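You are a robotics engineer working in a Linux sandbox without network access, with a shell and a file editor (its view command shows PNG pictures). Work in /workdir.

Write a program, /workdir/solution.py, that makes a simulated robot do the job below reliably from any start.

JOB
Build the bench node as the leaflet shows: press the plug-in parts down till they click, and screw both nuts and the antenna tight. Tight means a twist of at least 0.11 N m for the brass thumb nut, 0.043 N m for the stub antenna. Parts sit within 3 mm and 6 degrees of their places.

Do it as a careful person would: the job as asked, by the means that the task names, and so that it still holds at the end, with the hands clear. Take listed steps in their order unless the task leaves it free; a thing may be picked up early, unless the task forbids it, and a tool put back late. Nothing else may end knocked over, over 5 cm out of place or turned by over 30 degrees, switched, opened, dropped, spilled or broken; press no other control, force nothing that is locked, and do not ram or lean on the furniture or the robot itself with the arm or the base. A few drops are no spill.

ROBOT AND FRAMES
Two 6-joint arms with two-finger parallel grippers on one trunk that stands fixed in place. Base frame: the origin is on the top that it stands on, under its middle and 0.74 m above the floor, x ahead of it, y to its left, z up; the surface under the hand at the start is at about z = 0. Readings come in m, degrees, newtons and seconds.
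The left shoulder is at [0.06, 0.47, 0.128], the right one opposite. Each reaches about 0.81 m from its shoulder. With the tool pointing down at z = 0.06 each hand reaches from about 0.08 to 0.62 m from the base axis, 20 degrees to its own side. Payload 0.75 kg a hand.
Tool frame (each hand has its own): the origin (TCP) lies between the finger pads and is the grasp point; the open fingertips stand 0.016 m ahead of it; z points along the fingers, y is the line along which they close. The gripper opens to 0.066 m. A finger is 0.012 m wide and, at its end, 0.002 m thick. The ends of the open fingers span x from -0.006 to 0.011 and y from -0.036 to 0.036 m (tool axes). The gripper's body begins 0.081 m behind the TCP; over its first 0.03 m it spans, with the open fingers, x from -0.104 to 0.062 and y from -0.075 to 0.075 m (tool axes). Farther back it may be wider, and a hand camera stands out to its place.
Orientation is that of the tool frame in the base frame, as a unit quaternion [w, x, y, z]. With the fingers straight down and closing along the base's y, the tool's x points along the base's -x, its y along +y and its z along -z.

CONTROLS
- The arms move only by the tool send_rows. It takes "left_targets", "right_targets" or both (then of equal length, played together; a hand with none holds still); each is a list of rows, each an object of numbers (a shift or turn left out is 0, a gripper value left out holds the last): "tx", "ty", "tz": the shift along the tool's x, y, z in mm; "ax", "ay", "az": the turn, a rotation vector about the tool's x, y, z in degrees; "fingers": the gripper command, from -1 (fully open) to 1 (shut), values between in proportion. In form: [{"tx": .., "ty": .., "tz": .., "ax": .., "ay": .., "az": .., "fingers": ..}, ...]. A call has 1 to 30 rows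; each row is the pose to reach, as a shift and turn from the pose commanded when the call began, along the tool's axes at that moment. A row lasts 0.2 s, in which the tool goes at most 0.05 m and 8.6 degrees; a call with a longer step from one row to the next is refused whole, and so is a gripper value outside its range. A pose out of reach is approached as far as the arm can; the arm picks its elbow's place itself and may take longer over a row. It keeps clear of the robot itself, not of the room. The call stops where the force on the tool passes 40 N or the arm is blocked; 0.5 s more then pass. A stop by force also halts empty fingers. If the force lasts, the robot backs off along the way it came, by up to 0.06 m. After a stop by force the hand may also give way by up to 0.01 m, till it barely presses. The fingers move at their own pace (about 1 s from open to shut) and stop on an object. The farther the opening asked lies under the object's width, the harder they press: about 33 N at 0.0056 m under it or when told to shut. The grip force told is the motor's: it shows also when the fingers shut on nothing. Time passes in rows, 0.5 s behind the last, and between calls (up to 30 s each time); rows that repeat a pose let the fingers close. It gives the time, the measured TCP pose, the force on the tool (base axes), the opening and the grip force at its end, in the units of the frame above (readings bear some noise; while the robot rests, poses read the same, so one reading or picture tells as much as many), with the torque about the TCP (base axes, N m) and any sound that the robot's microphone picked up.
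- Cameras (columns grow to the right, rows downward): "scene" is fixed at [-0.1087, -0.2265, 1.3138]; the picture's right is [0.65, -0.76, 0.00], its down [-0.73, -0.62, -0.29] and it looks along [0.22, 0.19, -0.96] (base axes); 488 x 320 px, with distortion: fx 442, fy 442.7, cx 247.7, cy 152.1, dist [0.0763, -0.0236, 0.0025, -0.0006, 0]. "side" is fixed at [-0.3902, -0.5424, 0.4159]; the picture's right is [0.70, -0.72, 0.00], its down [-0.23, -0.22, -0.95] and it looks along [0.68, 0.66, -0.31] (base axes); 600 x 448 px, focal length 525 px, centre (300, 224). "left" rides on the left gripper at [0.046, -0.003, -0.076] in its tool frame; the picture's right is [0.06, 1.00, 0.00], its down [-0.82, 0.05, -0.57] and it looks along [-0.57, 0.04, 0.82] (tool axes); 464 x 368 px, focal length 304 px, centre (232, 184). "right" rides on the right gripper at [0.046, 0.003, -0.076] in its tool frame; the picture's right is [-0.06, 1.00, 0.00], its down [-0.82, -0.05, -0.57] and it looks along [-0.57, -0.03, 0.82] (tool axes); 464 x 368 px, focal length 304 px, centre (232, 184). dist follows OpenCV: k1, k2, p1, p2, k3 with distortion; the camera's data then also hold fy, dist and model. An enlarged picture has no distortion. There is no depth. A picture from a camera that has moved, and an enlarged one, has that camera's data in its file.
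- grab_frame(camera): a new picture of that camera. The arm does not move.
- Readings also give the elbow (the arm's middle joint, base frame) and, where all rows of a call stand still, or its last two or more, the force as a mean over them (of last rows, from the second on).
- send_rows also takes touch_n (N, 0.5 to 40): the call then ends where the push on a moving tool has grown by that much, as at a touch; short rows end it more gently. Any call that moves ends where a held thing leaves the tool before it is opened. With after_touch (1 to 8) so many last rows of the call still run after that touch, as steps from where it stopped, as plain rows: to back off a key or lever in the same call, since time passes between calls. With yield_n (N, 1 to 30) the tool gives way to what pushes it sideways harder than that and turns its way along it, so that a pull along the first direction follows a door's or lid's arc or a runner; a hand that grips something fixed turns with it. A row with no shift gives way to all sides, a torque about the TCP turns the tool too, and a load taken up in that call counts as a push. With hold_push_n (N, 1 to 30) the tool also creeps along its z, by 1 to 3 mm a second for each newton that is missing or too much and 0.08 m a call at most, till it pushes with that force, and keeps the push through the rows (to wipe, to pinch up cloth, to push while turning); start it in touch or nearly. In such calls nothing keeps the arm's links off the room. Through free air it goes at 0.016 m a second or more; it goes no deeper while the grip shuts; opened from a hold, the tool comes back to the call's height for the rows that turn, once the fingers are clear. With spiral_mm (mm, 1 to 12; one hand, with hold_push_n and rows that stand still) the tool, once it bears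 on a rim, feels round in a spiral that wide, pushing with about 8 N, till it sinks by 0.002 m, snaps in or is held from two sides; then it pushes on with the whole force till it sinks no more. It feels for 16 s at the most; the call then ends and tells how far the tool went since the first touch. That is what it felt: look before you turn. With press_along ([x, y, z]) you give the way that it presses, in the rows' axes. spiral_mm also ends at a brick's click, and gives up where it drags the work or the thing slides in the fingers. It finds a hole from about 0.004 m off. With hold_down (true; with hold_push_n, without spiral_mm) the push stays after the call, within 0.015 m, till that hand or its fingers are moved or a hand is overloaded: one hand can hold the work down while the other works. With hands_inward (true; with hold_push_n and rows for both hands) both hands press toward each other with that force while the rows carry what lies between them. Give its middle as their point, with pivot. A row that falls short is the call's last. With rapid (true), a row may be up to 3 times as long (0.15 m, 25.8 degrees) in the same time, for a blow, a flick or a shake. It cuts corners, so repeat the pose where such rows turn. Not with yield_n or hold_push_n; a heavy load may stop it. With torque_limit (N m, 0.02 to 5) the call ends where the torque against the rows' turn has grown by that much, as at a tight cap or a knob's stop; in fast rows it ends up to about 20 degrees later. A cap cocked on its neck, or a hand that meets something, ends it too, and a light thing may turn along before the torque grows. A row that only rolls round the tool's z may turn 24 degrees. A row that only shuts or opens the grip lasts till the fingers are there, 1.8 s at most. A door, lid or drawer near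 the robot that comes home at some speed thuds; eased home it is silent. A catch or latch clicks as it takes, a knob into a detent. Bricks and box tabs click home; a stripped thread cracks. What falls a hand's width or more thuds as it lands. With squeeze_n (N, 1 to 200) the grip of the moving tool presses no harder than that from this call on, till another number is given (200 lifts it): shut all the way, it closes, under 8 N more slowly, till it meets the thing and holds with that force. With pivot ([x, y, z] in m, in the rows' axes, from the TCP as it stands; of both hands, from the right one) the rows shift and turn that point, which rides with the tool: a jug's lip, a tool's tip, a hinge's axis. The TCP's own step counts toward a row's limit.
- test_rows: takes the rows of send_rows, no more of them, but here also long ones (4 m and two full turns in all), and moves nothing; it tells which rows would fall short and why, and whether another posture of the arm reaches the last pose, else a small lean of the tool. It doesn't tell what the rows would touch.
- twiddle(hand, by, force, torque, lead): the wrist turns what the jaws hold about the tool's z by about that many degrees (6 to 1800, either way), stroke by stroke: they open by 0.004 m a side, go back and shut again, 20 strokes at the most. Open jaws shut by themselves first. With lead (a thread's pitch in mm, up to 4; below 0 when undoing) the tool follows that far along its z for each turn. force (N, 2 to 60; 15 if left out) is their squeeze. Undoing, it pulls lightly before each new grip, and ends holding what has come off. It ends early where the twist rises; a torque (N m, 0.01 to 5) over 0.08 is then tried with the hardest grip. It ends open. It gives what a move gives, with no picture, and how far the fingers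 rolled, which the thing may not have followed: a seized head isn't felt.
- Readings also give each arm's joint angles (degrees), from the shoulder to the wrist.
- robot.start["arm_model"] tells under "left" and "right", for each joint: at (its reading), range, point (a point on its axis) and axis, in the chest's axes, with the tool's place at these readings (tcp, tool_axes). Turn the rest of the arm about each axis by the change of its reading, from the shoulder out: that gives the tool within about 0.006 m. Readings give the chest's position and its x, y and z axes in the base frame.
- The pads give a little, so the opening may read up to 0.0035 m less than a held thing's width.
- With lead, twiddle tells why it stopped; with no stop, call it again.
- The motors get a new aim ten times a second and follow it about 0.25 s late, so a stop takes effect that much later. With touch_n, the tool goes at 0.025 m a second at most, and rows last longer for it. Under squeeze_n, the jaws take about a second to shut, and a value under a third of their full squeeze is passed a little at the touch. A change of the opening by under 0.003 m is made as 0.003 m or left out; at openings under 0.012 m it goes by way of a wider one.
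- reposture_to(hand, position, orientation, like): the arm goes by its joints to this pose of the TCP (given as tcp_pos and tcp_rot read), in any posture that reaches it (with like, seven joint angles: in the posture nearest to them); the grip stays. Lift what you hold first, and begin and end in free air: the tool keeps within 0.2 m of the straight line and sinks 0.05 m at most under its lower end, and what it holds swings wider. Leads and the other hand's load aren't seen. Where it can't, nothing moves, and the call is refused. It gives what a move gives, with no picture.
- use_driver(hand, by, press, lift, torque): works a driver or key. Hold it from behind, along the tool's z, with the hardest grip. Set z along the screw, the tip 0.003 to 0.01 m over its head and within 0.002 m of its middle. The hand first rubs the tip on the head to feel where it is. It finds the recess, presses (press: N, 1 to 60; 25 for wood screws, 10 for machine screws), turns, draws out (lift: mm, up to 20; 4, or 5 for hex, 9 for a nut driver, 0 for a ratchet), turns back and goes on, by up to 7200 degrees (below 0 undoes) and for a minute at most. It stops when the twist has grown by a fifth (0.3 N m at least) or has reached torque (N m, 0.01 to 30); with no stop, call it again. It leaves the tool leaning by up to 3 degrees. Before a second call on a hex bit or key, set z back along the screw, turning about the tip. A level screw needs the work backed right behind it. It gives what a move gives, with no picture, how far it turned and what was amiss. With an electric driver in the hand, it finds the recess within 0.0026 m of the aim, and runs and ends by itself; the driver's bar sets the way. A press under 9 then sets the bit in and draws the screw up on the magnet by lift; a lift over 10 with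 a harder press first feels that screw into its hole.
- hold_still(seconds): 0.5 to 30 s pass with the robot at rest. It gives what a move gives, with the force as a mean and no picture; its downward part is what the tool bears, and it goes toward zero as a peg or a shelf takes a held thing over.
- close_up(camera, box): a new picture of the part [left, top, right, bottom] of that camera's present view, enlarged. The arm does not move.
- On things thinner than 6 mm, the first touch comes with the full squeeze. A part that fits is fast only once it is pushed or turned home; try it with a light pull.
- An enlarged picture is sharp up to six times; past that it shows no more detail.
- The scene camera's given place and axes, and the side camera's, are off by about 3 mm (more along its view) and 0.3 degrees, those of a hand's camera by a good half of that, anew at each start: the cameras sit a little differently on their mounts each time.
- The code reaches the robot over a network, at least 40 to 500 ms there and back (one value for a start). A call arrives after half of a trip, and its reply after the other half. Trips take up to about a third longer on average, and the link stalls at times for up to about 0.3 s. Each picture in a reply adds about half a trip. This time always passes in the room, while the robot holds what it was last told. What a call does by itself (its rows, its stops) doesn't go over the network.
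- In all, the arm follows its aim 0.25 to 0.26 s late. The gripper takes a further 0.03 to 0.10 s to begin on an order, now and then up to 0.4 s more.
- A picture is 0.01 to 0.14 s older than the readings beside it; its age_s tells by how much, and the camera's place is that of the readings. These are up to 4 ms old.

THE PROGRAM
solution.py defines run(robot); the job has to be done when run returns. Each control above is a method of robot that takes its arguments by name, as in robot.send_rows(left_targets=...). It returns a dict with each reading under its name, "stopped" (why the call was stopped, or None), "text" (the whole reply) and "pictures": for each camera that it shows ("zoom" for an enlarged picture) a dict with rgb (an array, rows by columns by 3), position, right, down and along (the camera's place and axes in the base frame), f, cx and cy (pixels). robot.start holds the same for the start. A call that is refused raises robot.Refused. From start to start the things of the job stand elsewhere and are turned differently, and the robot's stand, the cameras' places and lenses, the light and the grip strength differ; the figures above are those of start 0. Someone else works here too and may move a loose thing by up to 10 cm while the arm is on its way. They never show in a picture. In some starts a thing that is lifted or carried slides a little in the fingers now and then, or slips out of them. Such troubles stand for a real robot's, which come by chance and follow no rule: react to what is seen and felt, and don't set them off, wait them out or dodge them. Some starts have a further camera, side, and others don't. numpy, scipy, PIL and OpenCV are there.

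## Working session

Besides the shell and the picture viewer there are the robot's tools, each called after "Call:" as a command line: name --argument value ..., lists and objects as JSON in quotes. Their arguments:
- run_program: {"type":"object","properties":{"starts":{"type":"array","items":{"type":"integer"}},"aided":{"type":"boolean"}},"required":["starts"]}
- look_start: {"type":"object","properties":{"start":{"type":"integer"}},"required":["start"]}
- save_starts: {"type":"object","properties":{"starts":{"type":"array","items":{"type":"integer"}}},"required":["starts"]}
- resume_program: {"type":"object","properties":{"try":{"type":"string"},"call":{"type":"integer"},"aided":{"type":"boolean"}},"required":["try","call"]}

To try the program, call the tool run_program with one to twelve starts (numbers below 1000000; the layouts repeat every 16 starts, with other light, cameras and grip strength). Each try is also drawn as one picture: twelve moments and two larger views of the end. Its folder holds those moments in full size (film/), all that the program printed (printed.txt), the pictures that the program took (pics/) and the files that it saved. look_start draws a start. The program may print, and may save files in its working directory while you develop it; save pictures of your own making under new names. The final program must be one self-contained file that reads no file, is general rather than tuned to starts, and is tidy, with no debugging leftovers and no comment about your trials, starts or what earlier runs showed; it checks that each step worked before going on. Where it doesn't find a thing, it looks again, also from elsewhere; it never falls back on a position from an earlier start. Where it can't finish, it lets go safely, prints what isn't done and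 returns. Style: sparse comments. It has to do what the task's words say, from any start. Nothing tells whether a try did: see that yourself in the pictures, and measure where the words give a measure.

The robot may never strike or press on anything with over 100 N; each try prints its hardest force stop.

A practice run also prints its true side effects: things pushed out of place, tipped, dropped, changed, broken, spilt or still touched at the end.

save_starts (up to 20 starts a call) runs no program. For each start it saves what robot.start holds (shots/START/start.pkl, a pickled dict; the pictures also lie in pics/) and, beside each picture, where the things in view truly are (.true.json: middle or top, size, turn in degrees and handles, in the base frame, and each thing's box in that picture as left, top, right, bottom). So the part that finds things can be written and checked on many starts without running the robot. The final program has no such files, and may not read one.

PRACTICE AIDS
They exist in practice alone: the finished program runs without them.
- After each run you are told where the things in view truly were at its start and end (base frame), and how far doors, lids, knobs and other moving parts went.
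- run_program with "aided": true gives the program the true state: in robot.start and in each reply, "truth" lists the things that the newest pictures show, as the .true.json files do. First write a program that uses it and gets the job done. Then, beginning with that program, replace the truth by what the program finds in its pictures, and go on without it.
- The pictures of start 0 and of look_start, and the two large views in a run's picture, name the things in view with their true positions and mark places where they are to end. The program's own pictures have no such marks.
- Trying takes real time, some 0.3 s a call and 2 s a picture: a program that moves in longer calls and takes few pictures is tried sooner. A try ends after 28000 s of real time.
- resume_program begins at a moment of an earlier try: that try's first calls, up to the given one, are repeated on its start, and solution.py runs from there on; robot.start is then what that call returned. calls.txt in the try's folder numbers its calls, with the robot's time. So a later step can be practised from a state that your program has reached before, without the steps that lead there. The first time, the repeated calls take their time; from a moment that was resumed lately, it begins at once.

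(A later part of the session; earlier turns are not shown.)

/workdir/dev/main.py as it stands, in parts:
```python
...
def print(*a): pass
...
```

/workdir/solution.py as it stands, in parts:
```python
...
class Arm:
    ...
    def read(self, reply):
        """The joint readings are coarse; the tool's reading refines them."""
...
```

```bash
cd /workdir && cp -r src old/src_ctx11 && python3 - <<'E'
import ast,re,collections
src=open('solution.py').read(); t=ast.parse(src)
words=collections.Counter(re.findall(r'[A-Za-z_]\w*',src))
for n in ast.walk(t):
    if isinstance(n,(ast.FunctionDef,ast.ClassDef)) and words[n.name]<2: print('unused def',n.name)
    if isinstance(n,ast.Name) and isinstance(n.ctx,ast.Store) and words[n.id]<2 and n.id!='_': print('unused name',n.id,n.lineno)
    if isinstance(n,ast.Attribute) and isinstance(n.ctx,ast.Store) and len(re.findall(r'\.'+n.attr+r'\b',src))<2: print('unused attr',n.attr,n.lineno)
    if isinstance(n,(ast.Import,ast.ImportFrom)):
        for a in n.names:
            if words[a.asname or a.name]<2: print('unused import',a.name)
    if isinstance(n,ast.FunctionDef):
        loads={x.id for x in ast.walk(n) if isinstance(x,ast.Name) and isinstance(x.ctx,ast.Load)}
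        for a in n.args.args:
            if a.arg not in loads and a.arg!='self': print('unused arg',n.name,a.arg)
        for x in ast.walk(n):
            if isinstance(x,ast.Name) and isinstance(x.ctx,ast.Store) and x.id not in loads and x.id!='_': print('unused local',n.name,x.id)
print(max(len(l) for l in src.splitlines()))
E
grep -nE "note\(|show\(|trace|#D|open\(|pickle|truth" solution.py
```

```text
unused def run
133
```

Call:
run_program --starts '[60,61,62,63,64,65,66,67,68,69,70,71]'

```text
start 60: the program ran to its end; ended at 1174 s after 573 calls; force stops 0; side effects: none; picture: runs/032_start60/film.png
truly, at the start (base frame, m): node chassis middle [0.111, -0.254, 0.021], turned 0.0 degrees; computer board middle [0.244, -0.219, 0.031], turned -70.0 degrees; controller board middle [0.404, 0.042, 0.008], turned 143.0 degrees; nylon spacer middle [0.036, -0.11, 0.01], turned -48.0 degrees; nylon spacer middle [0.398, -0.365, 0.01], turned -159.0 degrees; chip cooler middle [0.262, -0.121, 0.008], turned 133.0 degrees; brass thumb nut middle [0.406, -0.163, 0.008], turned -82.0 degrees; brass thumb nut middle [0.402, -0.236, 0.008], turned 100.0 degrees; four-pole plug middle [0.295, -0.399, 0.006], turned 26.0 degrees; three-pole plug middle [0.298, -0.03, 0.006], turned 177.0 degrees; radio module middle [0.362, -0.228, 0.01], turned 83.0 degrees; clip-in fan middle [0.212, -0.459, 0.01], turned -174.0 degrees; stub antenna middle [0.349, -0.44, 0.033], turned 91.0 degrees; card cage leaflet middle [0.609, 0.53, 0.133], turned -90.0 degrees; peg block middle [0.347, -0.362, 0.008], turned -89.0 degrees; purple fuse carrier middle [0.33, 0.32, 0.013], turned -99.0 degrees
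truly, at the end (base frame, m): node chassis middle [0.156, -0.257, 0.021], turned 105.0 degrees; computer board middle [0.245, -0.218, 0.031], turned -71.0 degrees; controller board middle [0.404, 0.042, 0.008], turned 143.0 degrees; nylon spacer middle [0.036, -0.11, 0.01], turned -48.0 degrees; nylon spacer middle [0.398, -0.365, 0.01], turned -159.0 degrees; chip cooler middle [0.262, -0.121, 0.008], turned 133.0 degrees; brass thumb nut middle [0.406, -0.163, 0.008], turned -82.0 degrees; brass thumb nut middle [0.402, -0.236, 0.008], turned 100.0 degrees; four-pole plug middle [0.295, -0.399, 0.006], turned 26.0 degrees; three-pole plug middle [0.298, -0.03, 0.006], turned 177.0 degrees; radio module middle [0.362, -0.228, 0.01], turned 83.0 degrees; clip-in fan middle [0.212, -0.459, 0.01], turned -174.0 degrees; stub antenna middle [0.349, -0.44, 0.033], turned 91.0 degrees; peg block middle [0.347, -0.362, 0.008], turned -89.0 degrees; grey fuse carrier middle [0.275, 0.32, 0.013], turned -84.0 degrees; purple fuse carrier middle [0.33, 0.32, 0.013], turned -99.0 degrees
stopped in row 9 (right hand): the held thing left the tool; the commanded pose is now the measured one
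stopped in row 9 (right hand): the held thing left the tool; the commanded pose is now the measured one
stopped in row 10 (right hand): the held thing left the tool; the commanded pose is now the measured one
the fingers missed the chassis
Not fitted: computer board, cooler, spacer, spacer, controller board, nut, nut, three-pole plug, four-pole plug, radio, fan, antenna

start 61: the program ran to its end; ended at 1636 s after 836 calls; force stops 0; side effects: none; picture: runs/032_start61/film.png
truly, at the start (base frame, m): node chassis middle [0.124, -0.079, 0.021], turned -176.0 degrees; computer board middle [0.245, 0.092, 0.031], turned -77.0 degrees; controller board middle [0.411, 0.131, 0.008], turned 105.0 degrees; nylon spacer middle [0.065, -0.175, 0.01], turned 16.0 degrees; nylon spacer middle [0.396, -0.151, 0.01], turned -24.0 degrees; chip cooler middle [0.104, 0.088, 0.008], turned -80.0 degrees; brass thumb nut middle [0.371, -0.036, 0.008], turned -24.0 degrees; brass thumb nut middle [0.152, -0.296, 0.008], turned 131.0 degrees; four-pole plug middle [0.206, -0.161, 0.006], turned -59.0 degrees; three-pole plug middle [0.406, -0.252, 0.006], turned -116.0 degrees; radio module middle [0.424, -0.074, 0.01], turned -90.0 degrees; clip-in fan middle [0.126, -0.218, 0.01], turned -91.0 degrees; stub antenna middle [0.284, -0.214, 0.033], turned 88.0 degrees; purple fuse carrier middle [0.331, 0.52, 0.013], turned -99.0 degrees; grey fuse carrier middle [0.275, 0.52, 0.013], turned -84.0 degrees; locking bar middle [0.315, 0.38, 0.006], turned -90.0 degrees
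truly, at the end (base frame, m): node chassis middle [0.265, -0.324, 0.021], turned 178.0 degrees; computer board middle [0.264, -0.324, 0.022], turned 178.0 degrees; controller board middle [0.264, -0.324, 0.032], turned 177.0 degrees; nylon spacer middle [0.253, -0.302, 0.025], turned 101.0 degrees; nylon spacer middle [0.31, -0.304, 0.025], turned 14.0 degrees; chip cooler middle [0.28, -0.323, 0.024], turned -2.0 degrees; brass thumb nut middle [0.311, -0.304, 0.044], turned 176.0 degrees; brass thumb nut middle [0.253, -0.302, 0.044], turned -127.0 degrees; four-pole plug middle [0.22, -0.335, 0.048], turned 176.0 degrees; three-pole plug middle [0.221, -0.307, 0.047], turned 177.0 degrees; radio module middle [0.245, -0.336, 0.046], turned 177.0 degrees; clip-in fan middle [0.279, -0.33, 0.046], turned 178.0 degrees; stub antenna middle [0.308, -0.346, 0.066], turned -37.0 degrees; knurled nut middle [0.235, 0.444, 0.019], turned 90.0 degrees; knurled nut middle [0.235, 0.396, 0.019], turned 90.0 degrees; grey fuse carrier middle [0.275, 0.52, 0.013], turned -84.0 degrees
The bench node is built.

start 62: the program ran to its end; ended at 1768 s after 827 calls; force stops 0; side effects: none; picture: runs/032_start62/film.png
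truly, at the start (base frame, m): node chassis middle [0.212, -0.087, 0.021], turned 66.0 degrees; computer board middle [0.127, 0.116, 0.031], turned -91.0 degrees; controller board middle [0.285, 0.246, 0.008], turned -174.0 degrees; nylon spacer middle [0.418, -0.093, 0.01], turned -28.0 degrees; nylon spacer middle [0.205, -0.243, 0.01], turned 60.0 degrees; chip cooler middle [0.173, 0.231, 0.008], turned -21.0 degrees; brass thumb nut middle [0.335, 0.0, 0.009], turned 179.0 degrees; brass thumb nut middle [0.149, -0.255, 0.008], turned 100.0 degrees; four-pole plug middle [0.283, -0.306, 0.006], turned -47.0 degrees; three-pole plug middle [0.421, -0.25, 0.006], turned -98.0 degrees; radio module middle [0.118, 0.019, 0.01], turned -124.0 degrees; clip-in fan middle [0.4, -0.172, 0.01], turned -30.0 degrees; stub antenna middle [0.328, -0.186, 0.033], turned 90.0 degrees; board rest middle [0.335, 0.13, 0.011], turned -90.0 degrees; peg block middle [0.328, -0.108, 0.008], turned -90.0 degrees; board rest middle [0.127, 0.121, 0.011], turned -91.0 degrees
truly, at the end (base frame, m): node chassis middle [0.211, -0.096, 0.021], turned 62.0 degrees; computer board middle [0.212, -0.095, 0.022], turned 62.0 degrees; controller board middle [0.212, -0.096, 0.032], turned 62.0 degrees; nylon spacer middle [0.237, -0.095, 0.025], turned 75.0 degrees; nylon spacer middle [0.209, -0.147, 0.025], turned 103.0 degrees; chip cooler middle [0.205, -0.111, 0.024], turned 61.0 degrees; brass thumb nut middle [0.237, -0.095, 0.044], turned 69.0 degrees; brass thumb nut middle [0.209, -0.146, 0.044], turned -137.0 degrees; four-pole plug middle [0.222, -0.051, 0.048], turned 61.0 degrees; three-pole plug middle [0.246, -0.065, 0.047], turned 62.0 degrees; radio module middle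 [0.209, -0.073, 0.046], turned 62.0 degrees; clip-in fan middle [0.2, -0.107, 0.046], turned 62.0 degrees; stub antenna middle [0.173, -0.126, 0.066], turned -37.0 degrees; knurled nut middle [0.235, 0.446, 0.019], turned 90.0 degrees; locking bar middle [0.315, 0.43, 0.006], turned -90.0 degrees; scrap tray middle [0.271, -0.465, 0.014], turned -90.0 degrees
The bench node is built.

start 63: the program ran to its end; ended at 1740 s after 826 calls; force stops 0; side effects: none; picture: runs/032_start63/film.png
truly, at the start (base frame, m): node chassis middle [0.151, -0.099, 0.021], turned 176.0 degrees; computer board middle [0.246, 0.098, 0.031], turned -75.0 degrees; controller board middle [0.361, 0.205, 0.008], turned 54.0 degrees; nylon spacer middle [0.353, -0.072, 0.01], turned -124.0 degrees; nylon spacer middle [0.252, -0.097, 0.01], turned -17.0 degrees; chip cooler middle [0.234, 0.26, 0.008], turned -17.0 degrees; brass thumb nut middle [0.213, -0.205, 0.008], turned -104.0 degrees; brass thumb nut middle [0.412, -0.038, 0.008], turned -122.0 degrees; four-pole plug middle [0.267, -0.4, 0.006], turned 0.0 degrees; three-pole plug middle [0.269, -0.189, 0.006], turned 30.0 degrees; radio module middle [0.439, -0.175, 0.01], turned 173.0 degrees; clip-in fan middle [0.167, -0.279, 0.01], turned -165.0 degrees; stub antenna middle [0.339, -0.285, 0.033], turned 95.0 degrees; purple fuse carrier middle [0.331, 0.52, 0.013], turned -99.0 degrees; grey fuse carrier middle [0.275, 0.52, 0.013], turned -84.0 degrees; locking bar middle [0.315, 0.38, 0.006], turned -90.0 degrees
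truly, at the end (base frame, m): node chassis middle [0.229, -0.046, 0.021], turned -168.0 degrees; computer board middle [0.228, -0.046, 0.022], turned -168.0 degrees; controller board middle [0.228, -0.046, 0.032], turned -168.0 degrees; nylon spacer middle [0.267, -0.015, 0.025], turned 124.0 degrees; nylon spacer middle [0.211, -0.027, 0.025], turned -110.0 degrees; chip cooler middle [0.244, -0.041, 0.024], turned -167.0 degrees; brass thumb nut middle [0.268, -0.015, 0.044], turned 120.0 degrees; brass thumb nut middle [0.211, -0.027, 0.044], turned -72.0 degrees; four-pole plug middle [0.188, -0.068, 0.047], turned -167.0 degrees; three-pole plug middle [0.182, -0.041, 0.047], turned -168.0 degrees; radio module middle [0.212, -0.063, 0.046], turned -168.0 degrees; clip-in fan middle [0.244, -0.048, 0.046], turned -168.0 degrees; stub antenna middle [0.276, -0.056, 0.066], turned -156.0 degrees; knurled nut middle [0.235, 0.444, 0.019], turned 90.0 degrees; knurled nut middle [0.235, 0.396, 0.019], turned 90.0 degrees; purple fuse carrier middle [0.331, 0.52, 0.013], turned -99.0 degrees
The bench node is built.

start 64: the program ran to its end; ended at 1659 s after 824 calls; force stops 0; side effects: none; picture: runs/032_start64/film.png
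truly, at the start (base frame, m): node chassis middle [0.186, 0.263, 0.021], turned 28.0 degrees; computer board middle [0.255, 0.019, 0.031], turned -84.0 degrees; controller board middle [0.345, 0.203, 0.008], turned -153.0 degrees; nylon spacer middle [0.194, -0.054, 0.01], turned -73.0 degrees; nylon spacer middle [0.262, 0.125, 0.01], turned -107.0 degrees; chip cooler middle [0.442, 0.116, 0.008], turned -161.0 degrees; brass thumb nut middle [0.257, -0.292, 0.008], turned 80.0 degrees; brass thumb nut middle [0.358, -0.102, 0.016], turned -81.0 degrees; four-pole plug middle [0.315, -0.246, 0.006], turned -124.0 degrees; three-pole plug middle [0.174, 0.061, 0.006], turned 102.0 degrees; radio module middle [0.423, -0.058, 0.01], turned 108.0 degrees; clip-in fan middle [0.271, -0.121, 0.01], turned 102.0 degrees; stub antenna middle [0.348, -0.184, 0.033], turned 88.0 degrees; peg block middle [0.35, -0.106, 0.008], turned -92.0 degrees; board rest middle [0.335, 0.08, 0.011], turned -90.0 degrees; board rest middle [0.255, 0.024, 0.011], turned -84.0 degrees
truly, at the end (base frame, m): node chassis middle [0.175, 0.28, 0.021], turned 17.0 degrees; computer board middle [0.175, 0.281, 0.022], turned 17.0 degrees; controller board middle [0.175, 0.281, 0.032], turned 17.0 degrees; nylon spacer middle [0.194, 0.264, 0.025], turned 174.0 degrees; nylon spacer middle [0.138, 0.247, 0.025], turned 29.0 degrees; chip cooler middle [0.16, 0.274, 0.024], turned -163.0 degrees; brass thumb nut middle [0.194, 0.263, 0.044], turned 167.0 degrees; brass thumb nut middle [0.138, 0.246, 0.044], turned 78.0 degrees; four-pole plug middle [0.213, 0.307, 0.048], turned 17.0 degrees; three-pole plug middle [0.221, 0.28, 0.047], turned 17.0 degrees; radio module middle [0.189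, 0.299, 0.047], turned 18.0 degrees; clip-in fan middle [0.159, 0.281, 0.046], turned 17.0 degrees; stub antenna middle [0.126, 0.287, 0.066], turned 53.0 degrees; knurled nut middle [0.235, 0.444, 0.019], turned 90.0 degrees; knurled nut middle [0.235, 0.396, 0.019], turned 90.0 degrees; grey fuse carrier middle [0.275, 0.52, 0.013], turned -84.0 degrees
the three-pole plug is not where it was
The bench node is built.

start 65: the program ran to its end; ended at 1731 s after 900 calls; force stops 0; side effects: none; picture: runs/032_start65/film.png
truly, at the start (base frame, m): node chassis middle [0.254, -0.097, 0.021], turned 99.0 degrees; computer board middle [0.237, 0.062, 0.031], turned -70.0 degrees; controller board middle [0.11, 0.099, 0.008], turned -74.0 degrees; nylon spacer middle [0.332, 0.217, 0.01], turned -58.0 degrees; nylon spacer middle [0.131, -0.164, 0.01], turned 33.0 degrees; chip cooler middle [0.121, -0.05, 0.008], turned 50.0 degrees; brass thumb nut middle [0.265, -0.236, 0.008], turned 30.0 degrees; brass thumb nut middle [0.174, -0.201, 0.008], turned 111.0 degrees; four-pole plug middle [0.129, -0.12, 0.006], turned -163.0 degrees; three-pole plug middle [0.465, -0.243, 0.006], turned 24.0 degrees; radio module middle [0.169, -0.404, 0.01], turned 99.0 degrees; clip-in fan middle [0.414, 0.038, 0.01], turned -1.0 degrees; stub antenna middle [0.359, -0.26, 0.033], turned 96.0 degrees; purple fuse carrier middle [0.331, 0.52, 0.013], turned -99.0 degrees; grey fuse carrier middle [0.275, 0.52, 0.013], turned -84.0 degrees; locking bar middle [0.315, 0.38, 0.006], turned -90.0 degrees
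truly, at the end (base frame, m): node chassis middle [0.248, -0.109, 0.021], turned 91.0 degrees; computer board middle [0.247, -0.109, 0.022], turned 92.0 degrees; controller board middle [0.248, -0.108, 0.032], turned 92.0 degrees; nylon spacer middle [0.271, -0.152, 0.025], turned 126.0 degrees; nylon spacer middle [0.269, -0.095, 0.025], turned 109.0 degrees; chip cooler middle [0.25, -0.125, 0.024], turned -88.0 degrees; brass thumb nut middle [0.27, -0.095, 0.044], turned -114.0 degrees; brass thumb nut middle [0.271, -0.153, 0.044], turned -61.0 degrees; four-pole plug middle [0.233, -0.065, 0.047], turned 93.0 degrees; three-pole plug middle [0.261, -0.064, 0.047], turned 92.0 degrees; radio module middle [0.234, -0.09, 0.046], turned 92.0 degrees; clip-in fan middle [0.243, -0.124, 0.046], turned 92.0 degrees; stub antenna middle [0.229, -0.154, 0.066], turned -86.0 degrees; knurled nut middle [0.235, 0.444, 0.019], turned 90.0 degrees; knurled nut middle [0.235, 0.396, 0.019], turned 90.0 degrees; grey fuse carrier middle [0.275, 0.52, 0.013], turned -84.0 degrees
a pose was out of reach
the radio is not where it was
The bench node is built.

start 66: the program ran to its end; ended at 1600 s after 834 calls; force stops 0; side effects: none; picture: runs/032_start66/film.png
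truly, at the start (base frame, m): node chassis middle [0.254, -0.03, 0.021], turned -99.0 degrees; computer board middle [0.257, 0.151, 0.031], turned -85.0 degrees; controller board middle [0.44, 0.207, 0.008], turned 61.0 degrees; nylon spacer middle [0.471, -0.045, 0.01], turned 163.0 degrees; nylon spacer middle [0.245, -0.164, 0.01], turned 32.0 degrees; chip cooler middle [0.064, 0.083, 0.008], turned 137.0 degrees; brass thumb nut middle [0.123, -0.09, 0.008], turned 107.0 degrees; brass thumb nut middle [0.373, -0.2, 0.008], turned 78.0 degrees; four-pole plug middle [0.309, -0.225, 0.006], turned -33.0 degrees; three-pole plug middle [0.137, -0.036, 0.006], turned 127.0 degrees; radio module middle [0.258, -0.261, 0.01], turned -112.0 degrees; clip-in fan middle [0.197, -0.153, 0.01], turned 166.0 degrees; stub antenna middle [0.379, -0.112, 0.033], turned 102.0 degrees; board rest middle [0.335, 0.13, 0.011], turned -90.0 degrees; peg block middle [0.363, -0.036, 0.008], turned -78.0 degrees; board rest middle [0.256, 0.157, 0.011], turned -85.0 degrees
truly, at the end (base frame, m): node chassis middle [0.248, -0.034, 0.021], turned -98.0 degrees; computer board middle [0.249, -0.034, 0.022], turned -99.0 degrees; controller board middle [0.248, -0.033, 0.032], turned -99.0 degrees; nylon spacer middle [0.233, 0.014, 0.025], turned 73.0 degrees; nylon spacer middle [0.225, -0.043, 0.025], turned 120.0 degrees; chip cooler middle [0.249, -0.018, 0.024], turned -99.0 degrees; brass thumb nut middle [0.233, 0.014, 0.044], turned -106.0 degrees; brass thumb nut middle [0.225, -0.044, 0.044], turned 165.0 degrees; four-pole plug middle [0.254, -0.079, 0.047], turned -99.0 degrees; three-pole plug middle [0.226, -0.074, 0.048], turned -100.0 degrees; radio module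 middle [0.258, -0.054, 0.046], turned -99.0 degrees; clip-in fan middle [0.255, -0.019, 0.046], turned -99.0 degrees; stub antenna middle [0.275, 0.008, 0.066], turned -153.0 degrees; locking bar middle [0.315, 0.43, 0.006], turned -90.0 degrees; scrap tray middle [0.271, -0.465, 0.014], turned -90.0 degrees; long thumb nut middle [0.191, -0.606, 0.057], turned -90.0 degrees
The bench node is built.

start 67: the program ran to its end; ended at 1863 s after 876 calls; force stops 0; side effects: none; picture: runs/032_start67/film.png
truly, at the start (base frame, m): node chassis middle [0.162, -0.159, 0.021], turned -84.0 degrees; computer board middle [0.262, 0.055, 0.031], turned -88.0 degrees; controller board middle [0.131, 0.005, 0.008], turned 126.0 degrees; nylon spacer middle [0.194, 0.187, 0.01], turned 146.0 degrees; nylon spacer middle [0.43, -0.248, 0.01], turned -127.0 degrees; chip cooler middle [0.414, 0.085, 0.008], turned -106.0 degrees; brass thumb nut middle [0.4, -0.059, 0.008], turned 155.0 degrees; brass thumb nut middle [0.265, -0.041, 0.008], turned 83.0 degrees; four-pole plug middle [0.402, 0.019, 0.006], turned 79.0 degrees; three-pole plug middle [0.31, -0.325, 0.006], turned 62.0 degrees; radio module middle [0.123, -0.311, 0.01], turned -108.0 degrees; clip-in fan middle [0.45, -0.091, 0.01], turned -8.0 degrees; stub antenna middle [0.348, -0.211, 0.033], turned 87.0 degrees; board rest middle [0.262, 0.061, 0.011], turned -88.0 degrees; board rest middle [0.335, 0.08, 0.011], turned -90.0 degrees; peg block middle [0.351, -0.133, 0.008], turned -93.0 degrees
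truly, at the end (base frame, m): node chassis middle [0.179, -0.201, 0.021], turned -82.0 degrees; computer board middle [0.179, -0.202, 0.022], turned -82.0 degrees; controller board middle [0.179, -0.202, 0.032], turned -83.0 degrees; nylon spacer middle [0.158, -0.217, 0.025], turned -60.0 degrees; nylon spacer middle [0.152, -0.159, 0.025], turned -149.0 degrees; chip cooler middle [0.175, -0.186, 0.024], turned 97.0 degrees; brass thumb nut middle [0.151, -0.159, 0.044], turned -71.0 degrees; brass thumb nut middle [0.159, -0.217, 0.044], turned 143.0 degrees; four-pole plug middle [0.196, -0.244, 0.048], turned -82.0 degrees; three-pole plug middle [0.169, -0.247, 0.047], turned -82.0 degrees; radio module middle [0.194, -0.219, 0.046], turned -83.0 degrees; clip-in fan middle [0.182, -0.186, 0.046], turned -83.0 degrees; stub antenna middle [0.193, -0.155, 0.066], turned 89.0 degrees; knurled nut middle [0.235, 0.444, 0.019], turned 90.0 degrees; knurled nut middle [0.235, 0.396, 0.019], turned 90.0 degrees; grey fuse carrier middle [0.275, 0.52, 0.013], turned -84.0 degrees
the four-pole plug is not where it was
The bench node is built.

start 68: the program ran to its end; ended at 1935 s after 969 calls; force stops 0; side effects: none; picture: runs/032_start68/film.png
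truly, at the start (base frame, m): node chassis middle [0.222, -0.076, 0.021], turned -179.0 degrees; computer board middle [0.239, 0.109, 0.031], turned -109.0 degrees; controller board middle [0.438, 0.095, 0.008], turned 115.0 degrees; nylon spacer middle [0.191, -0.228, 0.01], turned -79.0 degrees; nylon spacer middle [0.261, -0.339, 0.01], turned 33.0 degrees; chip cooler middle [0.456, -0.005, 0.008], turned -7.0 degrees; brass thumb nut middle [0.392, -0.211, 0.008], turned -33.0 degrees; brass thumb nut middle [0.236, -0.239, 0.008], turned -118.0 degrees; four-pole plug middle [0.078, 0.019, 0.006], turned -64.0 degrees; three-pole plug middle [0.096, -0.057, 0.006], turned 90.0 degrees; radio module middle [0.236, -0.196, 0.01], turned 19.0 degrees; clip-in fan middle [0.07, -0.195, 0.01], turned 45.0 degrees; stub antenna middle [0.327, -0.2, 0.033], turned 88.0 degrees; purple fuse carrier middle [0.33, 0.52, 0.013], turned -99.0 degrees; grey fuse carrier middle [0.275, 0.52, 0.013], turned -84.0 degrees; locking bar middle [0.315, 0.38, 0.006], turned -90.0 degrees
truly, at the end (base frame, m): node chassis middle [0.217, -0.086, 0.021], turned -179.0 degrees; computer board middle [0.215, -0.087, 0.022], turned -179.0 degrees; controller board middle [0.216, -0.087, 0.032], turned -180.0 degrees; nylon spacer middle [0.261, -0.064, 0.025], turned -84.0 degrees; nylon spacer middle [0.204, -0.065, 0.025], turned 174.0 degrees; chip cooler middle [0.232, -0.085, 0.024], turned -179.0 degrees; brass thumb nut middle [0.203, -0.065, 0.044], turned -10.0 degrees; brass thumb nut middle [0.261, -0.064, 0.044], turned -89.0 degrees; four-pole plug middle [0.172, -0.1, 0.047], turned -180.0 degrees; three-pole plug middle [0.172, -0.072, 0.047], turned -179.0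 degrees; radio module middle [0.197, -0.1, 0.046], turned 180.0 degrees; clip-in fan middle [0.231, -0.092, 0.046], turned -180.0 degrees; stub antenna middle [0.261, -0.106, 0.066], turned -69.0 degrees; knurled nut middle [0.235, 0.444, 0.019], turned 90.0 degrees; knurled nut middle [0.235, 0.396, 0.019], turned 90.0 degrees; grey fuse carrier middle [0.275, 0.52, 0.013], turned -84.0 degrees
the computer board is not on its seat
The bench node is built.

start 69: the program ran to its end; ended at 1756 s after 820 calls; force stops 0; side effects: none; picture: runs/032_start69/film.png
truly, at the start (base frame, m): node chassis middle [0.221, -0.033, 0.021], turned -95.0 degrees; computer board middle [0.246, 0.118, 0.031], turned -92.0 degrees; controller board middle [0.395, 0.267, 0.008], turned -143.0 degrees; nylon spacer middle [0.17, -0.284, 0.01], turned -69.0 degrees; nylon spacer middle [0.155, -0.186, 0.01], turned 134.0 degrees; chip cooler middle [0.285, 0.307, 0.008], turned -8.0 degrees; brass thumb nut middle [0.24, -0.216, 0.008], turned 167.0 degrees; brass thumb nut middle [0.364, -0.212, 0.008], turned -118.0 degrees; four-pole plug middle [0.103, -0.062, 0.006], turned -56.0 degrees; three-pole plug middle [0.415, -0.003, 0.006], turned -157.0 degrees; radio module middle [0.121, -0.149, 0.01], turned 87.0 degrees; clip-in fan middle [0.105, 0.022, 0.01], turned -176.0 degrees; stub antenna middle [0.354, -0.151, 0.033], turned 98.0 degrees; peg block middle [0.344, -0.074, 0.008], turned -82.0 degrees; board rest middle [0.246, 0.124, 0.011], turned -92.0 degrees; board rest middle [0.335, 0.13, 0.011], turned -90.0 degrees
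truly, at the end (base frame, m): node chassis middle [0.215, -0.044, 0.021], turned -93.0 degrees; computer board middle [0.215, -0.044, 0.022], turned -93.0 degrees; controller board middle [0.216, -0.044, 0.032], turned -93.0 degrees; nylon spacer middle [0.196, 0.002, 0.025], turned -48.0 degrees; nylon spacer middle [0.193, -0.056, 0.025], turned -98.0 degrees; chip cooler middle [0.214, -0.028, 0.024], turned -93.0 degrees; brass thumb nut middle [0.196, 0.002, 0.044], turned -18.0 degrees; brass thumb nut middle [0.193, -0.056, 0.044], turned 124.0 degrees; four-pole plug middle [0.226, -0.089, 0.047], turned -93.0 degrees; three-pole plug middle [0.198, -0.087, 0.047], turned -93.0 degrees; radio module middle [0.227, -0.064, 0.046], turned -93.0 degrees; clip-in fan middle [0.221, -0.03, 0.046], turned -94.0 degrees; stub antenna middle [0.238, -0.001, 0.066], turned 12.0 degrees; knurled nut middle [0.235, 0.446, 0.019], turned 90.0 degrees; scrap tray middle [0.271, -0.465, 0.014], turned -90.0 degrees; knurled nut middle [0.235, 0.494, 0.019], turned 90.0 degrees
The bench node is built.

start 70: the program ran to its end; ended at 1905 s after 842 calls; force stops 0; side effects: none; picture: runs/032_start70/film.png
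truly, at the start (base frame, m): node chassis middle [0.212, -0.133, 0.021], turned 166.0 degrees; computer board middle [0.234, 0.035, 0.031], turned -110.0 degrees; controller board middle [0.412, 0.086, 0.008], turned -105.0 degrees; nylon spacer middle [0.403, -0.058, 0.01], turned -76.0 degrees; nylon spacer middle [0.336, 0.128, 0.01], turned -73.0 degrees; chip cooler middle [0.471, -0.096, 0.008], turned 102.0 degrees; brass thumb nut middle [0.18, -0.254, 0.008], turned -147.0 degrees; brass thumb nut middle [0.102, -0.039, 0.008], turned -7.0 degrees; four-pole plug middle [0.368, -0.416, 0.006], turned 6.0 degrees; three-pole plug middle [0.403, -0.093, 0.006], turned -9.0 degrees; radio module middle [0.376, -0.335, 0.01], turned -172.0 degrees; clip-in fan middle [0.116, -0.309, 0.01], turned 110.0 degrees; stub antenna middle [0.336, -0.236, 0.033], turned 93.0 degrees; purple fuse carrier middle [0.33, 0.47, 0.013], turned -99.0 degrees; grey fuse carrier middle [0.275, 0.47, 0.013], turned -84.0 degrees; knurled nut middle [0.235, 0.394, 0.019], turned 90.0 degrees
truly, at the end (base frame, m): node chassis middle [0.217, -0.127, 0.021], turned 156.0 degrees; computer board middle [0.216, -0.127, 0.022], turned 156.0 degrees; controller board middle [0.216, -0.126, 0.032], turned 156.0 degrees; nylon spacer middle [0.214, -0.101, 0.025], turned -66.0 degrees; nylon spacer middle [0.266, -0.125, 0.025], turned 159.0 degrees; chip cooler middle [0.232, -0.131, 0.024], turned -23.0 degrees; brass thumb nut middle [0.267, -0.125, 0.044], turned -43.0 degrees; brass thumb nut middle [0.214, -0.102, 0.044], turned -87.0 degrees; four-pole plug middle [0.171, -0.12, 0.047], turned 156.0 degrees; three-pole plug middle [0.182, -0.095, 0.047], turned 156.0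 degrees; radio module middle [0.194, -0.13, 0.046], turned 156.0 degrees; clip-in fan middle [0.228, -0.137, 0.046], turned 156.0 degrees; stub antenna middle [0.249, -0.163, 0.066], turned 11.0 degrees; grey fuse carrier middle [0.275, 0.47, 0.013], turned -84.0 degrees; purple fuse carrier middle [0.33, 0.47, 0.013], turned -99.0 degrees; knurled nut middle [0.235, 0.394, 0.019], turned 90.0 degrees
The bench node is built.

start 71: the program ran to its end; ended at 1819 s after 938 calls; force stops 0; side effects: none; picture: runs/032_start71/film.png
truly, at the start (base frame, m): node chassis middle [0.183, -0.119, 0.021], turned -163.0 degrees; computer board middle [0.246, 0.049, 0.031], turned -85.0 degrees; controller board middle [0.364, 0.061, 0.016], turned 19.0 degrees; nylon spacer middle [0.286, -0.153, 0.01], turned -168.0 degrees; nylon spacer middle [0.41, -0.032, 0.01], turned 80.0 degrees; chip cooler middle [0.293, 0.18, 0.008], turned 103.0 degrees; brass thumb nut middle [0.428, 0.174, 0.008], turned 96.0 degrees; brass thumb nut middle [0.259, -0.23, 0.008], turned 121.0 degrees; four-pole plug middle [0.17, 0.089, 0.006], turned -10.0 degrees; three-pole plug middle [0.067, -0.189, 0.006], turned 93.0 degrees; radio module middle [0.159, -0.02, 0.01], turned 19.0 degrees; clip-in fan middle [0.342, -0.317, 0.01], turned 172.0 degrees; stub antenna middle [0.355, -0.196, 0.033], turned 89.0 degrees; board rest middle [0.337, 0.082, 0.011], turned -114.0 degrees; board rest middle [0.246, 0.054, 0.011], turned -85.0 degrees; peg block middle [0.356, -0.118, 0.008], turned -91.0 degrees
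truly, at the end (base frame, m): node chassis middle [0.195, -0.134, 0.021], turned -140.0 degrees; computer board middle [0.194, -0.135, 0.022], turned -140.0 degrees; controller board middle [0.194, -0.134, 0.032], turned -140.0 degrees; nylon spacer middle [0.17, -0.126, 0.025], turned -13.0 degrees; nylon spacer middle [0.214, -0.088, 0.025], turned -149.0 degrees; chip cooler middle [0.205, -0.123, 0.024], turned 40.0 degrees; brass thumb nut middle [0.17, -0.126, 0.044], turned 95.0 degrees; brass thumb nut middle [0.215, -0.089, 0.044], turned 154.0 degrees; four-pole plug middle [0.169, -0.173, 0.047], turned -141.0 degrees; three-pole plug middle [0.151, -0.151, 0.047], turned -140.0 degrees; radio module middle [0.188, -0.157, 0.046], turned -140.0 degrees; clip-in fan middle [0.209, -0.129, 0.046], turned -140.0 degrees; stub antenna middle [0.241, -0.121, 0.066], turned 83.0 degrees; knurled nut middle [0.235, 0.444, 0.019], turned 90.0 degrees; knurled nut middle [0.235, 0.396, 0.019], turned 90.0 degrees; grey fuse carrier middle [0.275, 0.52, 0.013], turned -84.0 degrees
the three-pole plug can't be put down there
The bench node is built.
```

View /workdir/runs/032_start60/film.png

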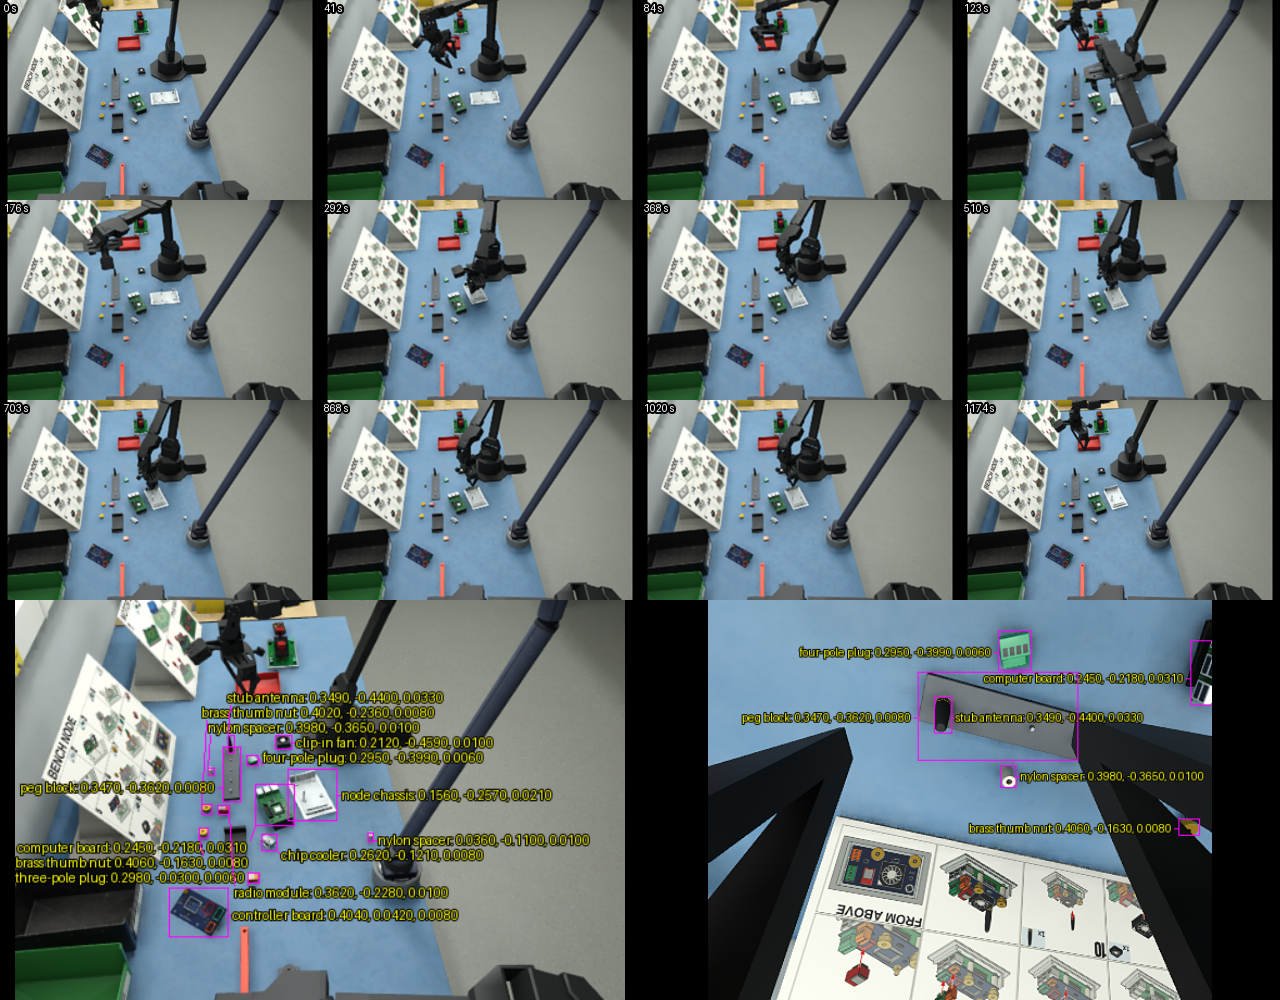

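```bash
cd /workdir && cp solution.py old/solution_032.py; ls runs/032_start60; cat runs/032_start60/printed.txt; wc -l runs/032_start60/calls.txt; sed -n 1,5p runs/032_start60/calls.txt | cut -c1-200; grep -n "left the tool" runs/032_start60/calls.txt | cut -c1-250; for d in runs/0*_start12 runs/0*_start28 runs/0*_start44; do echo $d; grep -E "TROUBLE|shift_chassis|site" $d/log.txt | head -8 | cut -c1-200; done
```

```text
calls.txt
film
film.png
pics
printed.txt
solution.py
stopped in row 9 (right hand): the held thing left the tool; the commanded pose is now the measured one
stopped in row 9 (right hand): the held thing left the tool; the commanded pose is now the measured one
stopped in row 10 (right hand): the held thing left the tool; the commanded pose is now the measured one
the fingers missed the chassis
Not fitted: computer board, cooler, spacer, spacer, controller board, nut, nut, three-pole plug, four-pole plug, radio, fan, antenna
573 runs/032_start60/calls.txt
1 3.0 s send_rows
2 6.1 s send_rows
3 7.9 s send_rows
4 12.4 s send_rows
5 12.9 s close_up
runs/021_start12
runs/025_start12
runs/026_start28
[182 349s c49] TROUBLE the cooler is not where it was
[801 1522s c101] TROUBLE the four-pole plug found no way into its seat
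runs/027_start44
runs/029_start44
[138 295s c62] TROUBLE butter
[216 438s c72] TROUBLE butter
[271 536s c76] TROUBLE butter
[419 800s c94] TROUBLE butter
[731 1483s c115] TROUBLE butter
[838 1697s c125] TROUBLE butter
[941 1892s c134] TROUBLE butter
```

```bash
cd /workdir && cat dev/load.py; cat dev/dry2.py; cat build.py; sed -n '/def shift_chassis/,/def seat_costs/p' src/k_job.py; sed -n '/def advance/,/def persist/p' src/k_job.py; for d in runs/021_start12 runs/025_start12 runs/026_start28 runs/027_start44 runs/029_start44; do echo $d; grep -E "chassis" $d/log.txt | head -14 | cut -c1-220; done
```

```text
import glob,pickle
exec(''.join(open(f).read() for f in sorted(glob.glob('/workdir/src/*.py'))))
np.set_printoptions(precision=2,suppress=True,linewidth=220)
def note(*a): pass
def show(*a,**k): pass
def plot(series,out,cols=6,size=300):
    ims=[]
    for title,sets,lim in series:
        im=np.full((size,size,3),255,np.uint8); (x0,x1),(y0,y1)=lim
        P=lambda x,y:(int((x-x0)/(x1-x0)*size),int(size-(y-y0)/(y1-y0)*size))
        cv2.line(im,P(x0,0),P(x1,0),(200,200,200)); cv2.line(im,P(0,y0),P(0,y1),(200,200,200)); cv2.rectangle(im,(0,0),(size-1,size-1),0)
        for (xs,ys),c in zip(sets,[(255,0,0),(0,0,255),(0,160,0),(0,0,0)]):
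            for x,y in zip(xs,ys): cv2.circle(im,P(x,y),2,c,-1)
        cv2.putText(im,f'{title} {lim}',(3,12),0,.38,0); ims.append(im)
    while len(ims)%cols: ims.append(ims[0]*0)
    cv2.imwrite(out,np.vstack([np.hstack(ims[i:i+cols]) for i in range(0,len(ims),cols)]))
def gravity(h,q):
    T,P,A=chain(h,q); m=[0,0.8,0.35,0.4,0.2,0.6]
    c=[P[0],(P[1]+P[2])/2,(P[2]+P[3])/2,(P[3]+P[4])/2,(P[4]+P[5])/2,apply(T,(-10,0,-90))]
    return np.array([sum(A[j]@np.cross(c[k]-P[j],-Z*9.81*m[k]) for k in range(j,6)) for j in range(6)])/1000
def state(path):
    ALL=[k for k in list(globals().values()) if isinstance(k,Kind)]
    class U(pickle.Unpickler):
        def persistent_load(s,i):
            return None if i=='robot' else globals()[i[6:]] if i.startswith('class ') else next(k for k in ALL if k.name==i)
    job,n=U(open(path,'rb')).load(); job.ground=fixtures() if job.ground is None else cv2.imdecode(job.ground,-1).astype(np.float32); return job
def keep_node(*a): pass
def show_ground(*a): pass
def view_of(job,path,side=None):
    import json
    j=json.load(open(path+'.json')); rgb=cv2.imread(path+'.png')[...,::-1]
    u,_,vt=np.linalg.svd(np.c_[j['right'],j['down'],j['along']]); C=pose(u@vt,np.array(j['position'])*1000)
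    best=[]
    for arm in job.arms:
        s=SIDE[arm.side]; u,_,vt=np.linalg.svd(np.c_[[0.06*s,1,0],[-0.82,0.05*s,-0.57],[-0.57,0.04*s,0.82]])
        q=solve_joints(arm.side,C@inv(pose(u@vt,(46,-3*s,-76))))
        if arm.side==side: return View(dict(j,rgb=rgb),arm.pose_at(q)@arm.eye,arm.bench,moved(finger_solids(WIDEST),arm.pose_at(q)))
def draw(view,kind,found,text=''):
    im=np.ascontiguousarray(view.rgb[...,::-1]).astype(np.uint8)
    for u in view.edges(kind.solids,found.T,(),5)[1]: cv2.circle(im,(int(u[0]*16),int(u[1]*16)),10,(255,0,255),-1,cv2.LINE_AA,4)
    cv2.putText(im,f'{found.support:.2f} {found.score:.2f} {text}',(3,im.shape[0]-8),0,.5,(0,255,255)); return im
exec(open('/workdir/dev/dry.py').read().split("if __name__")[0])
mode=sys.argv[1]
for arg in sys.argv[2:]:
    n,seed=map(int,arg.split(':')); job,rng=make(n,seed); out=[]; t0=time.time()
    for step in STEPS:
        thing=next(t for t in job.things if t.kind is step.kind and not t.fast); LOG.clear(); sh=[]
        relief=job.relief(thing); k=thing.kind
        if mode!='none' and not (k is COMPUTER and mode=='move'):
          for _ in range(100):
            if mode=='move':
                at=thing.middle+rot(Z*rng.uniform(0,360))@X*rng.uniform(30,100); R=rot(Z*rng.uniform(-40,40))@thing.T[:3,:3]
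            else:
                at=thing.middle+(job.chassis.middle-thing.middle)*rng.uniform(0,1)+rng.normal(0,30,3); R=rot(Z*rng.uniform(0,360))@k.lies[rng.integers(len(k.lies))][0]
            T=k.resting(R,*at[:2]); m=np.zeros(GRID_SIZE,np.float32); paint_on(m,apply(T,k.hull),1)
            if 30<at[0]<470 and (relief.heights*grown(m,8 if mode=='move' else 1)).max()==0: thing.T=T; break
        try:
            for _ in range(14):
                adv(job,step,thing,sh)
                if thing.fast: break
            else: raise Trouble('loops')
            pl=[l for l in LOG if l[0] in('plan','drag')]
            out.append(''.join('D' if l[0]=='drag' else l[2][0].upper() if l[1]=='chassis' else l[2][0] for l in pl))
        except Trouble as e:
            out.append(f'{step.kind.name[:4]}:FAIL({str(e)[:9]}) at {thing.middle.round()} up {thing.T[2,:3].round(1)}')
            for a in job.arms: a.load=None
            thing.T=job.the(step.base).T@step.seat; thing.seated=thing.fast=True
    print(arg,f'{time.time()-t0:.0f}s',job.chassis.T[:2,3].round(),' '.join(out),flush=True)
import glob,sys
src=''.join(open(f).read() for f in sorted(glob.glob('/workdir/src/*.py')))
if sys.argv[1:]==['final']:
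    src=''.join(l for l in src.splitlines(True) if not l.rstrip().endswith('#D')).rstrip()+'\n'
else:
    opts=dict(a.split('=') for a in sys.argv[1:] if '=' in a)
    src+=f"RESUME={opts['resume'].split(':') if 'resume' in opts else None}\nLAST={opts.get('last',12)}\nSKIP=[{opts.get('skip','')}]\nSWEEP={opts.get('sweep',0)}\nCAP={opts.get('cap',2900)}\nBUTTER={opts.get('p',0)}\n"
    src+=''.join(open(f'/workdir/dev/{n}.py').read()+'\n' for n in ['debug']+[a for a in sys.argv[1:] if '=' not in a])
open('/workdir/solution.py','w').write(src)
    def shift_chassis(self, shunned):
        """Move the chassis to where the arms can work on it."""
        relief = self.relief(self.chassis)
        poses, extra = sites(self.arms, relief, self.chassis)
        leave = np.array([(grip_costs(arm, relief, CHASSIS, CHASSIS.grips, poses)[0][..., 0] + 3 * extra[:, None]).min(0)
                          for arm in self.arms])
        arm, grip, tool, stage = plan_carry(self.arms, relief, self.chassis, leave - leave.min(), shunned)
        shunned.append((arm, tool))
        self.pick(arm, self.chassis, grip, tool)
        self.put(arm, *(([stage], 0) if stage is not None else (poses, 3 * extra)))
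        shunned.pop()

    def seat_costs(self, arm, step, relief, grips, slack=0.0):
    def advance(self, step, thing, shunned):
        """Do the next thing that this step needs."""
        if not (thing.sure or thing.seated):
            self.find(thing)
        elif not self.chassis.sure:
            self.find(self.chassis)
        elif thing.seated or self.threaded(step, thing):
            thing.seated = True
            self.return_to(step, thing)
        elif step is STEPS[0] and site_costs(self.arms, self.chassis.T[None])[0] > 1.2:
            self.shift_chassis(shunned)
        else:
            self.carry(step, thing, shunned)

    def persist(self, action, tries):
runs/021_start12
[97 163s c5] #13 first chassis sup 0.84 len 691 d [ 0.17 -0.81  0.12] [-0.34 -0.22  0.4 ]
[109 197s c6] plan chassis right final True cost 1.17 0.99 lean 0.40 w 4.60
[111 201s c6] #18 check chassis sup 0.78 len 653 d [-0.08  0.41 -0.33] [ 0.31  0.09 -0.01]
[113 204s c6] #19 check chassis sup 0.78 len 478 d [ 0.21  0.18 -0.39] [-0.12  0.12 -0.05]
[118 213s c6] gripped chassis 4.00 4.60 28.90 force [0.14 0.4  3.03] moved [0.26 1.28 0.28]
[120 216s c6] #20 hold chassis sup 0.68 len 384 d [-0.11 -0.11  0.31] [0.31 0.06 0.5 ]
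[122 221s c7] #21 hold chassis sup 0.69 len 386 d [0.14 0.01 0.29] [ 0.21 -0.06 -0.1 ]
[129 233s c7] #22 check chassis sup 0.79 len 655 d [-1.32  2.39  2.74] [-0.04 -4.79 -0.87]
[134 242s c7] relocated chassis [246.   61.    5.8]
[137 248s c7] #25 first chassis sup 0.88 len 668 d [ 0.79  0.83 -0.72] [ 0.04 -3.94  0.04]
[143 266s c8] relocated chassis [246.   61.    5.8]
[146 272s c8] #28 first chassis sup 0.88 len 667 d [ 0.55  0.81 -0.82] [ 0.04 -4.13  0.01]
[152 291s c8] relocated chassis [246.   61.    5.8]
[155 297s c8] #31 first chassis sup 0.88 len 667 d [ 0.96  0.87 -0.7 ] [ 0.02 -4.19 -0.05]
runs/025_start12
runs/026_start28
[100 170s c16] found chassis 1.56 [ 109.63 -254.99   20.49]
[103 204s c42] plan chassis right final True cost 1.17 1.00 lean 0.62 w 4.60
[105 209s c42] #16 check chassis sup 0.84 len 692 d [0.02 0.7  0.7 ] [ 0.22  0.41 -0.07]
[107 211s c42] #17 check chassis sup 0.77 len 506 d [-0.09  0.09 -0.14] [-0.09  0.11 -0.03]
[112 221s c42] gripped chassis 4.10 4.60 26.60 force [-0.27 -2.95  0.22] moved [ 0.24 -0.47  0.01]
[114 223s c43] #18 hold chassis sup 0.70 len 422 d [0.05 0.15 0.04] [ 0.1   0.1  -0.27]
[116 228s c43] #19 hold chassis sup 0.60 len 424 d [0.22 0.14 0.95] [-0.01  2.62 -0.49]
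[124 241s c44] #20 check chassis sup 0.75 len 715 d [ 0.1   0.41 -2.08] [-0.51 -0.47 -0.57]
runs/027_start44
[90 159s c23] found chassis 1.38 [ 111.76 -253.24   20.88]
[93 195s c46] plan chassis right final True cost 1.17 1.00 lean 0.32 w 4.60
[95 202s c46] #17 check chassis sup 0.83 len 692 d [-0.    0.03  0.05] [0.03 0.27 0.02]
[97 205s c47] #18 check chassis sup 0.77 len 503 d [0.2  0.13 0.03] [-0.1   0.07  0.02]
[103 216s c47] gripped chassis 3.70 4.60 33.60 force [-1.44 -2.48  1.89] moved [-0.08  0.28 -0.58]
[105 219s c47] #19 hold chassis sup 0.67 len 406 d [-0.13 -0.01  0.2 ] [-0.01  0.1  -0.07]
[107 224s c48] #20 hold chassis sup 0.64 len 410 d [-0.23  0.09  0.38] [ 0.49 -0.33  0.02]
[114 236s c48] #21 check chassis sup 0.81 len 689 d [ 0.47 -0.03 -1.97] [-0.42 -0.17 -0.22]
runs/029_start44
[90 161s c26] found chassis 1.37 [ 111.98 -253.24   20.71]
[93 198s c53] plan chassis right final True cost 1.17 1.00 lean 0.41 w 4.60
[95 205s c54] #18 check chassis sup 0.82 len 694 d [-0.13  0.4   0.14] [ 0.15  0.26 -0.03]
[97 207s c54] #19 check chassis sup 0.78 len 508 d [ 0.22 -0.19 -0.17] [-0.15  0.1   0.03]
[101 216s c54] gripped chassis 3.70 4.60 33.40 force [0.18 0.87 0.23] moved [0.05 0.8  1.17]
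[103 218s c54] #20 hold chassis sup 0.69 len 399 d [-0.36  0.01  0.25] [0.15 0.03 0.08]
[105 224s c55] #21 hold chassis sup 0.63 len 396 d [-0.33  0.27  0.2 ] [0.52 0.31 0.1 ]
[112 236s c55] #22 check chassis sup 0.79 len 688 d [ 0.73 -0.36 -2.29] [-0.4  -0.14  1.41]
```

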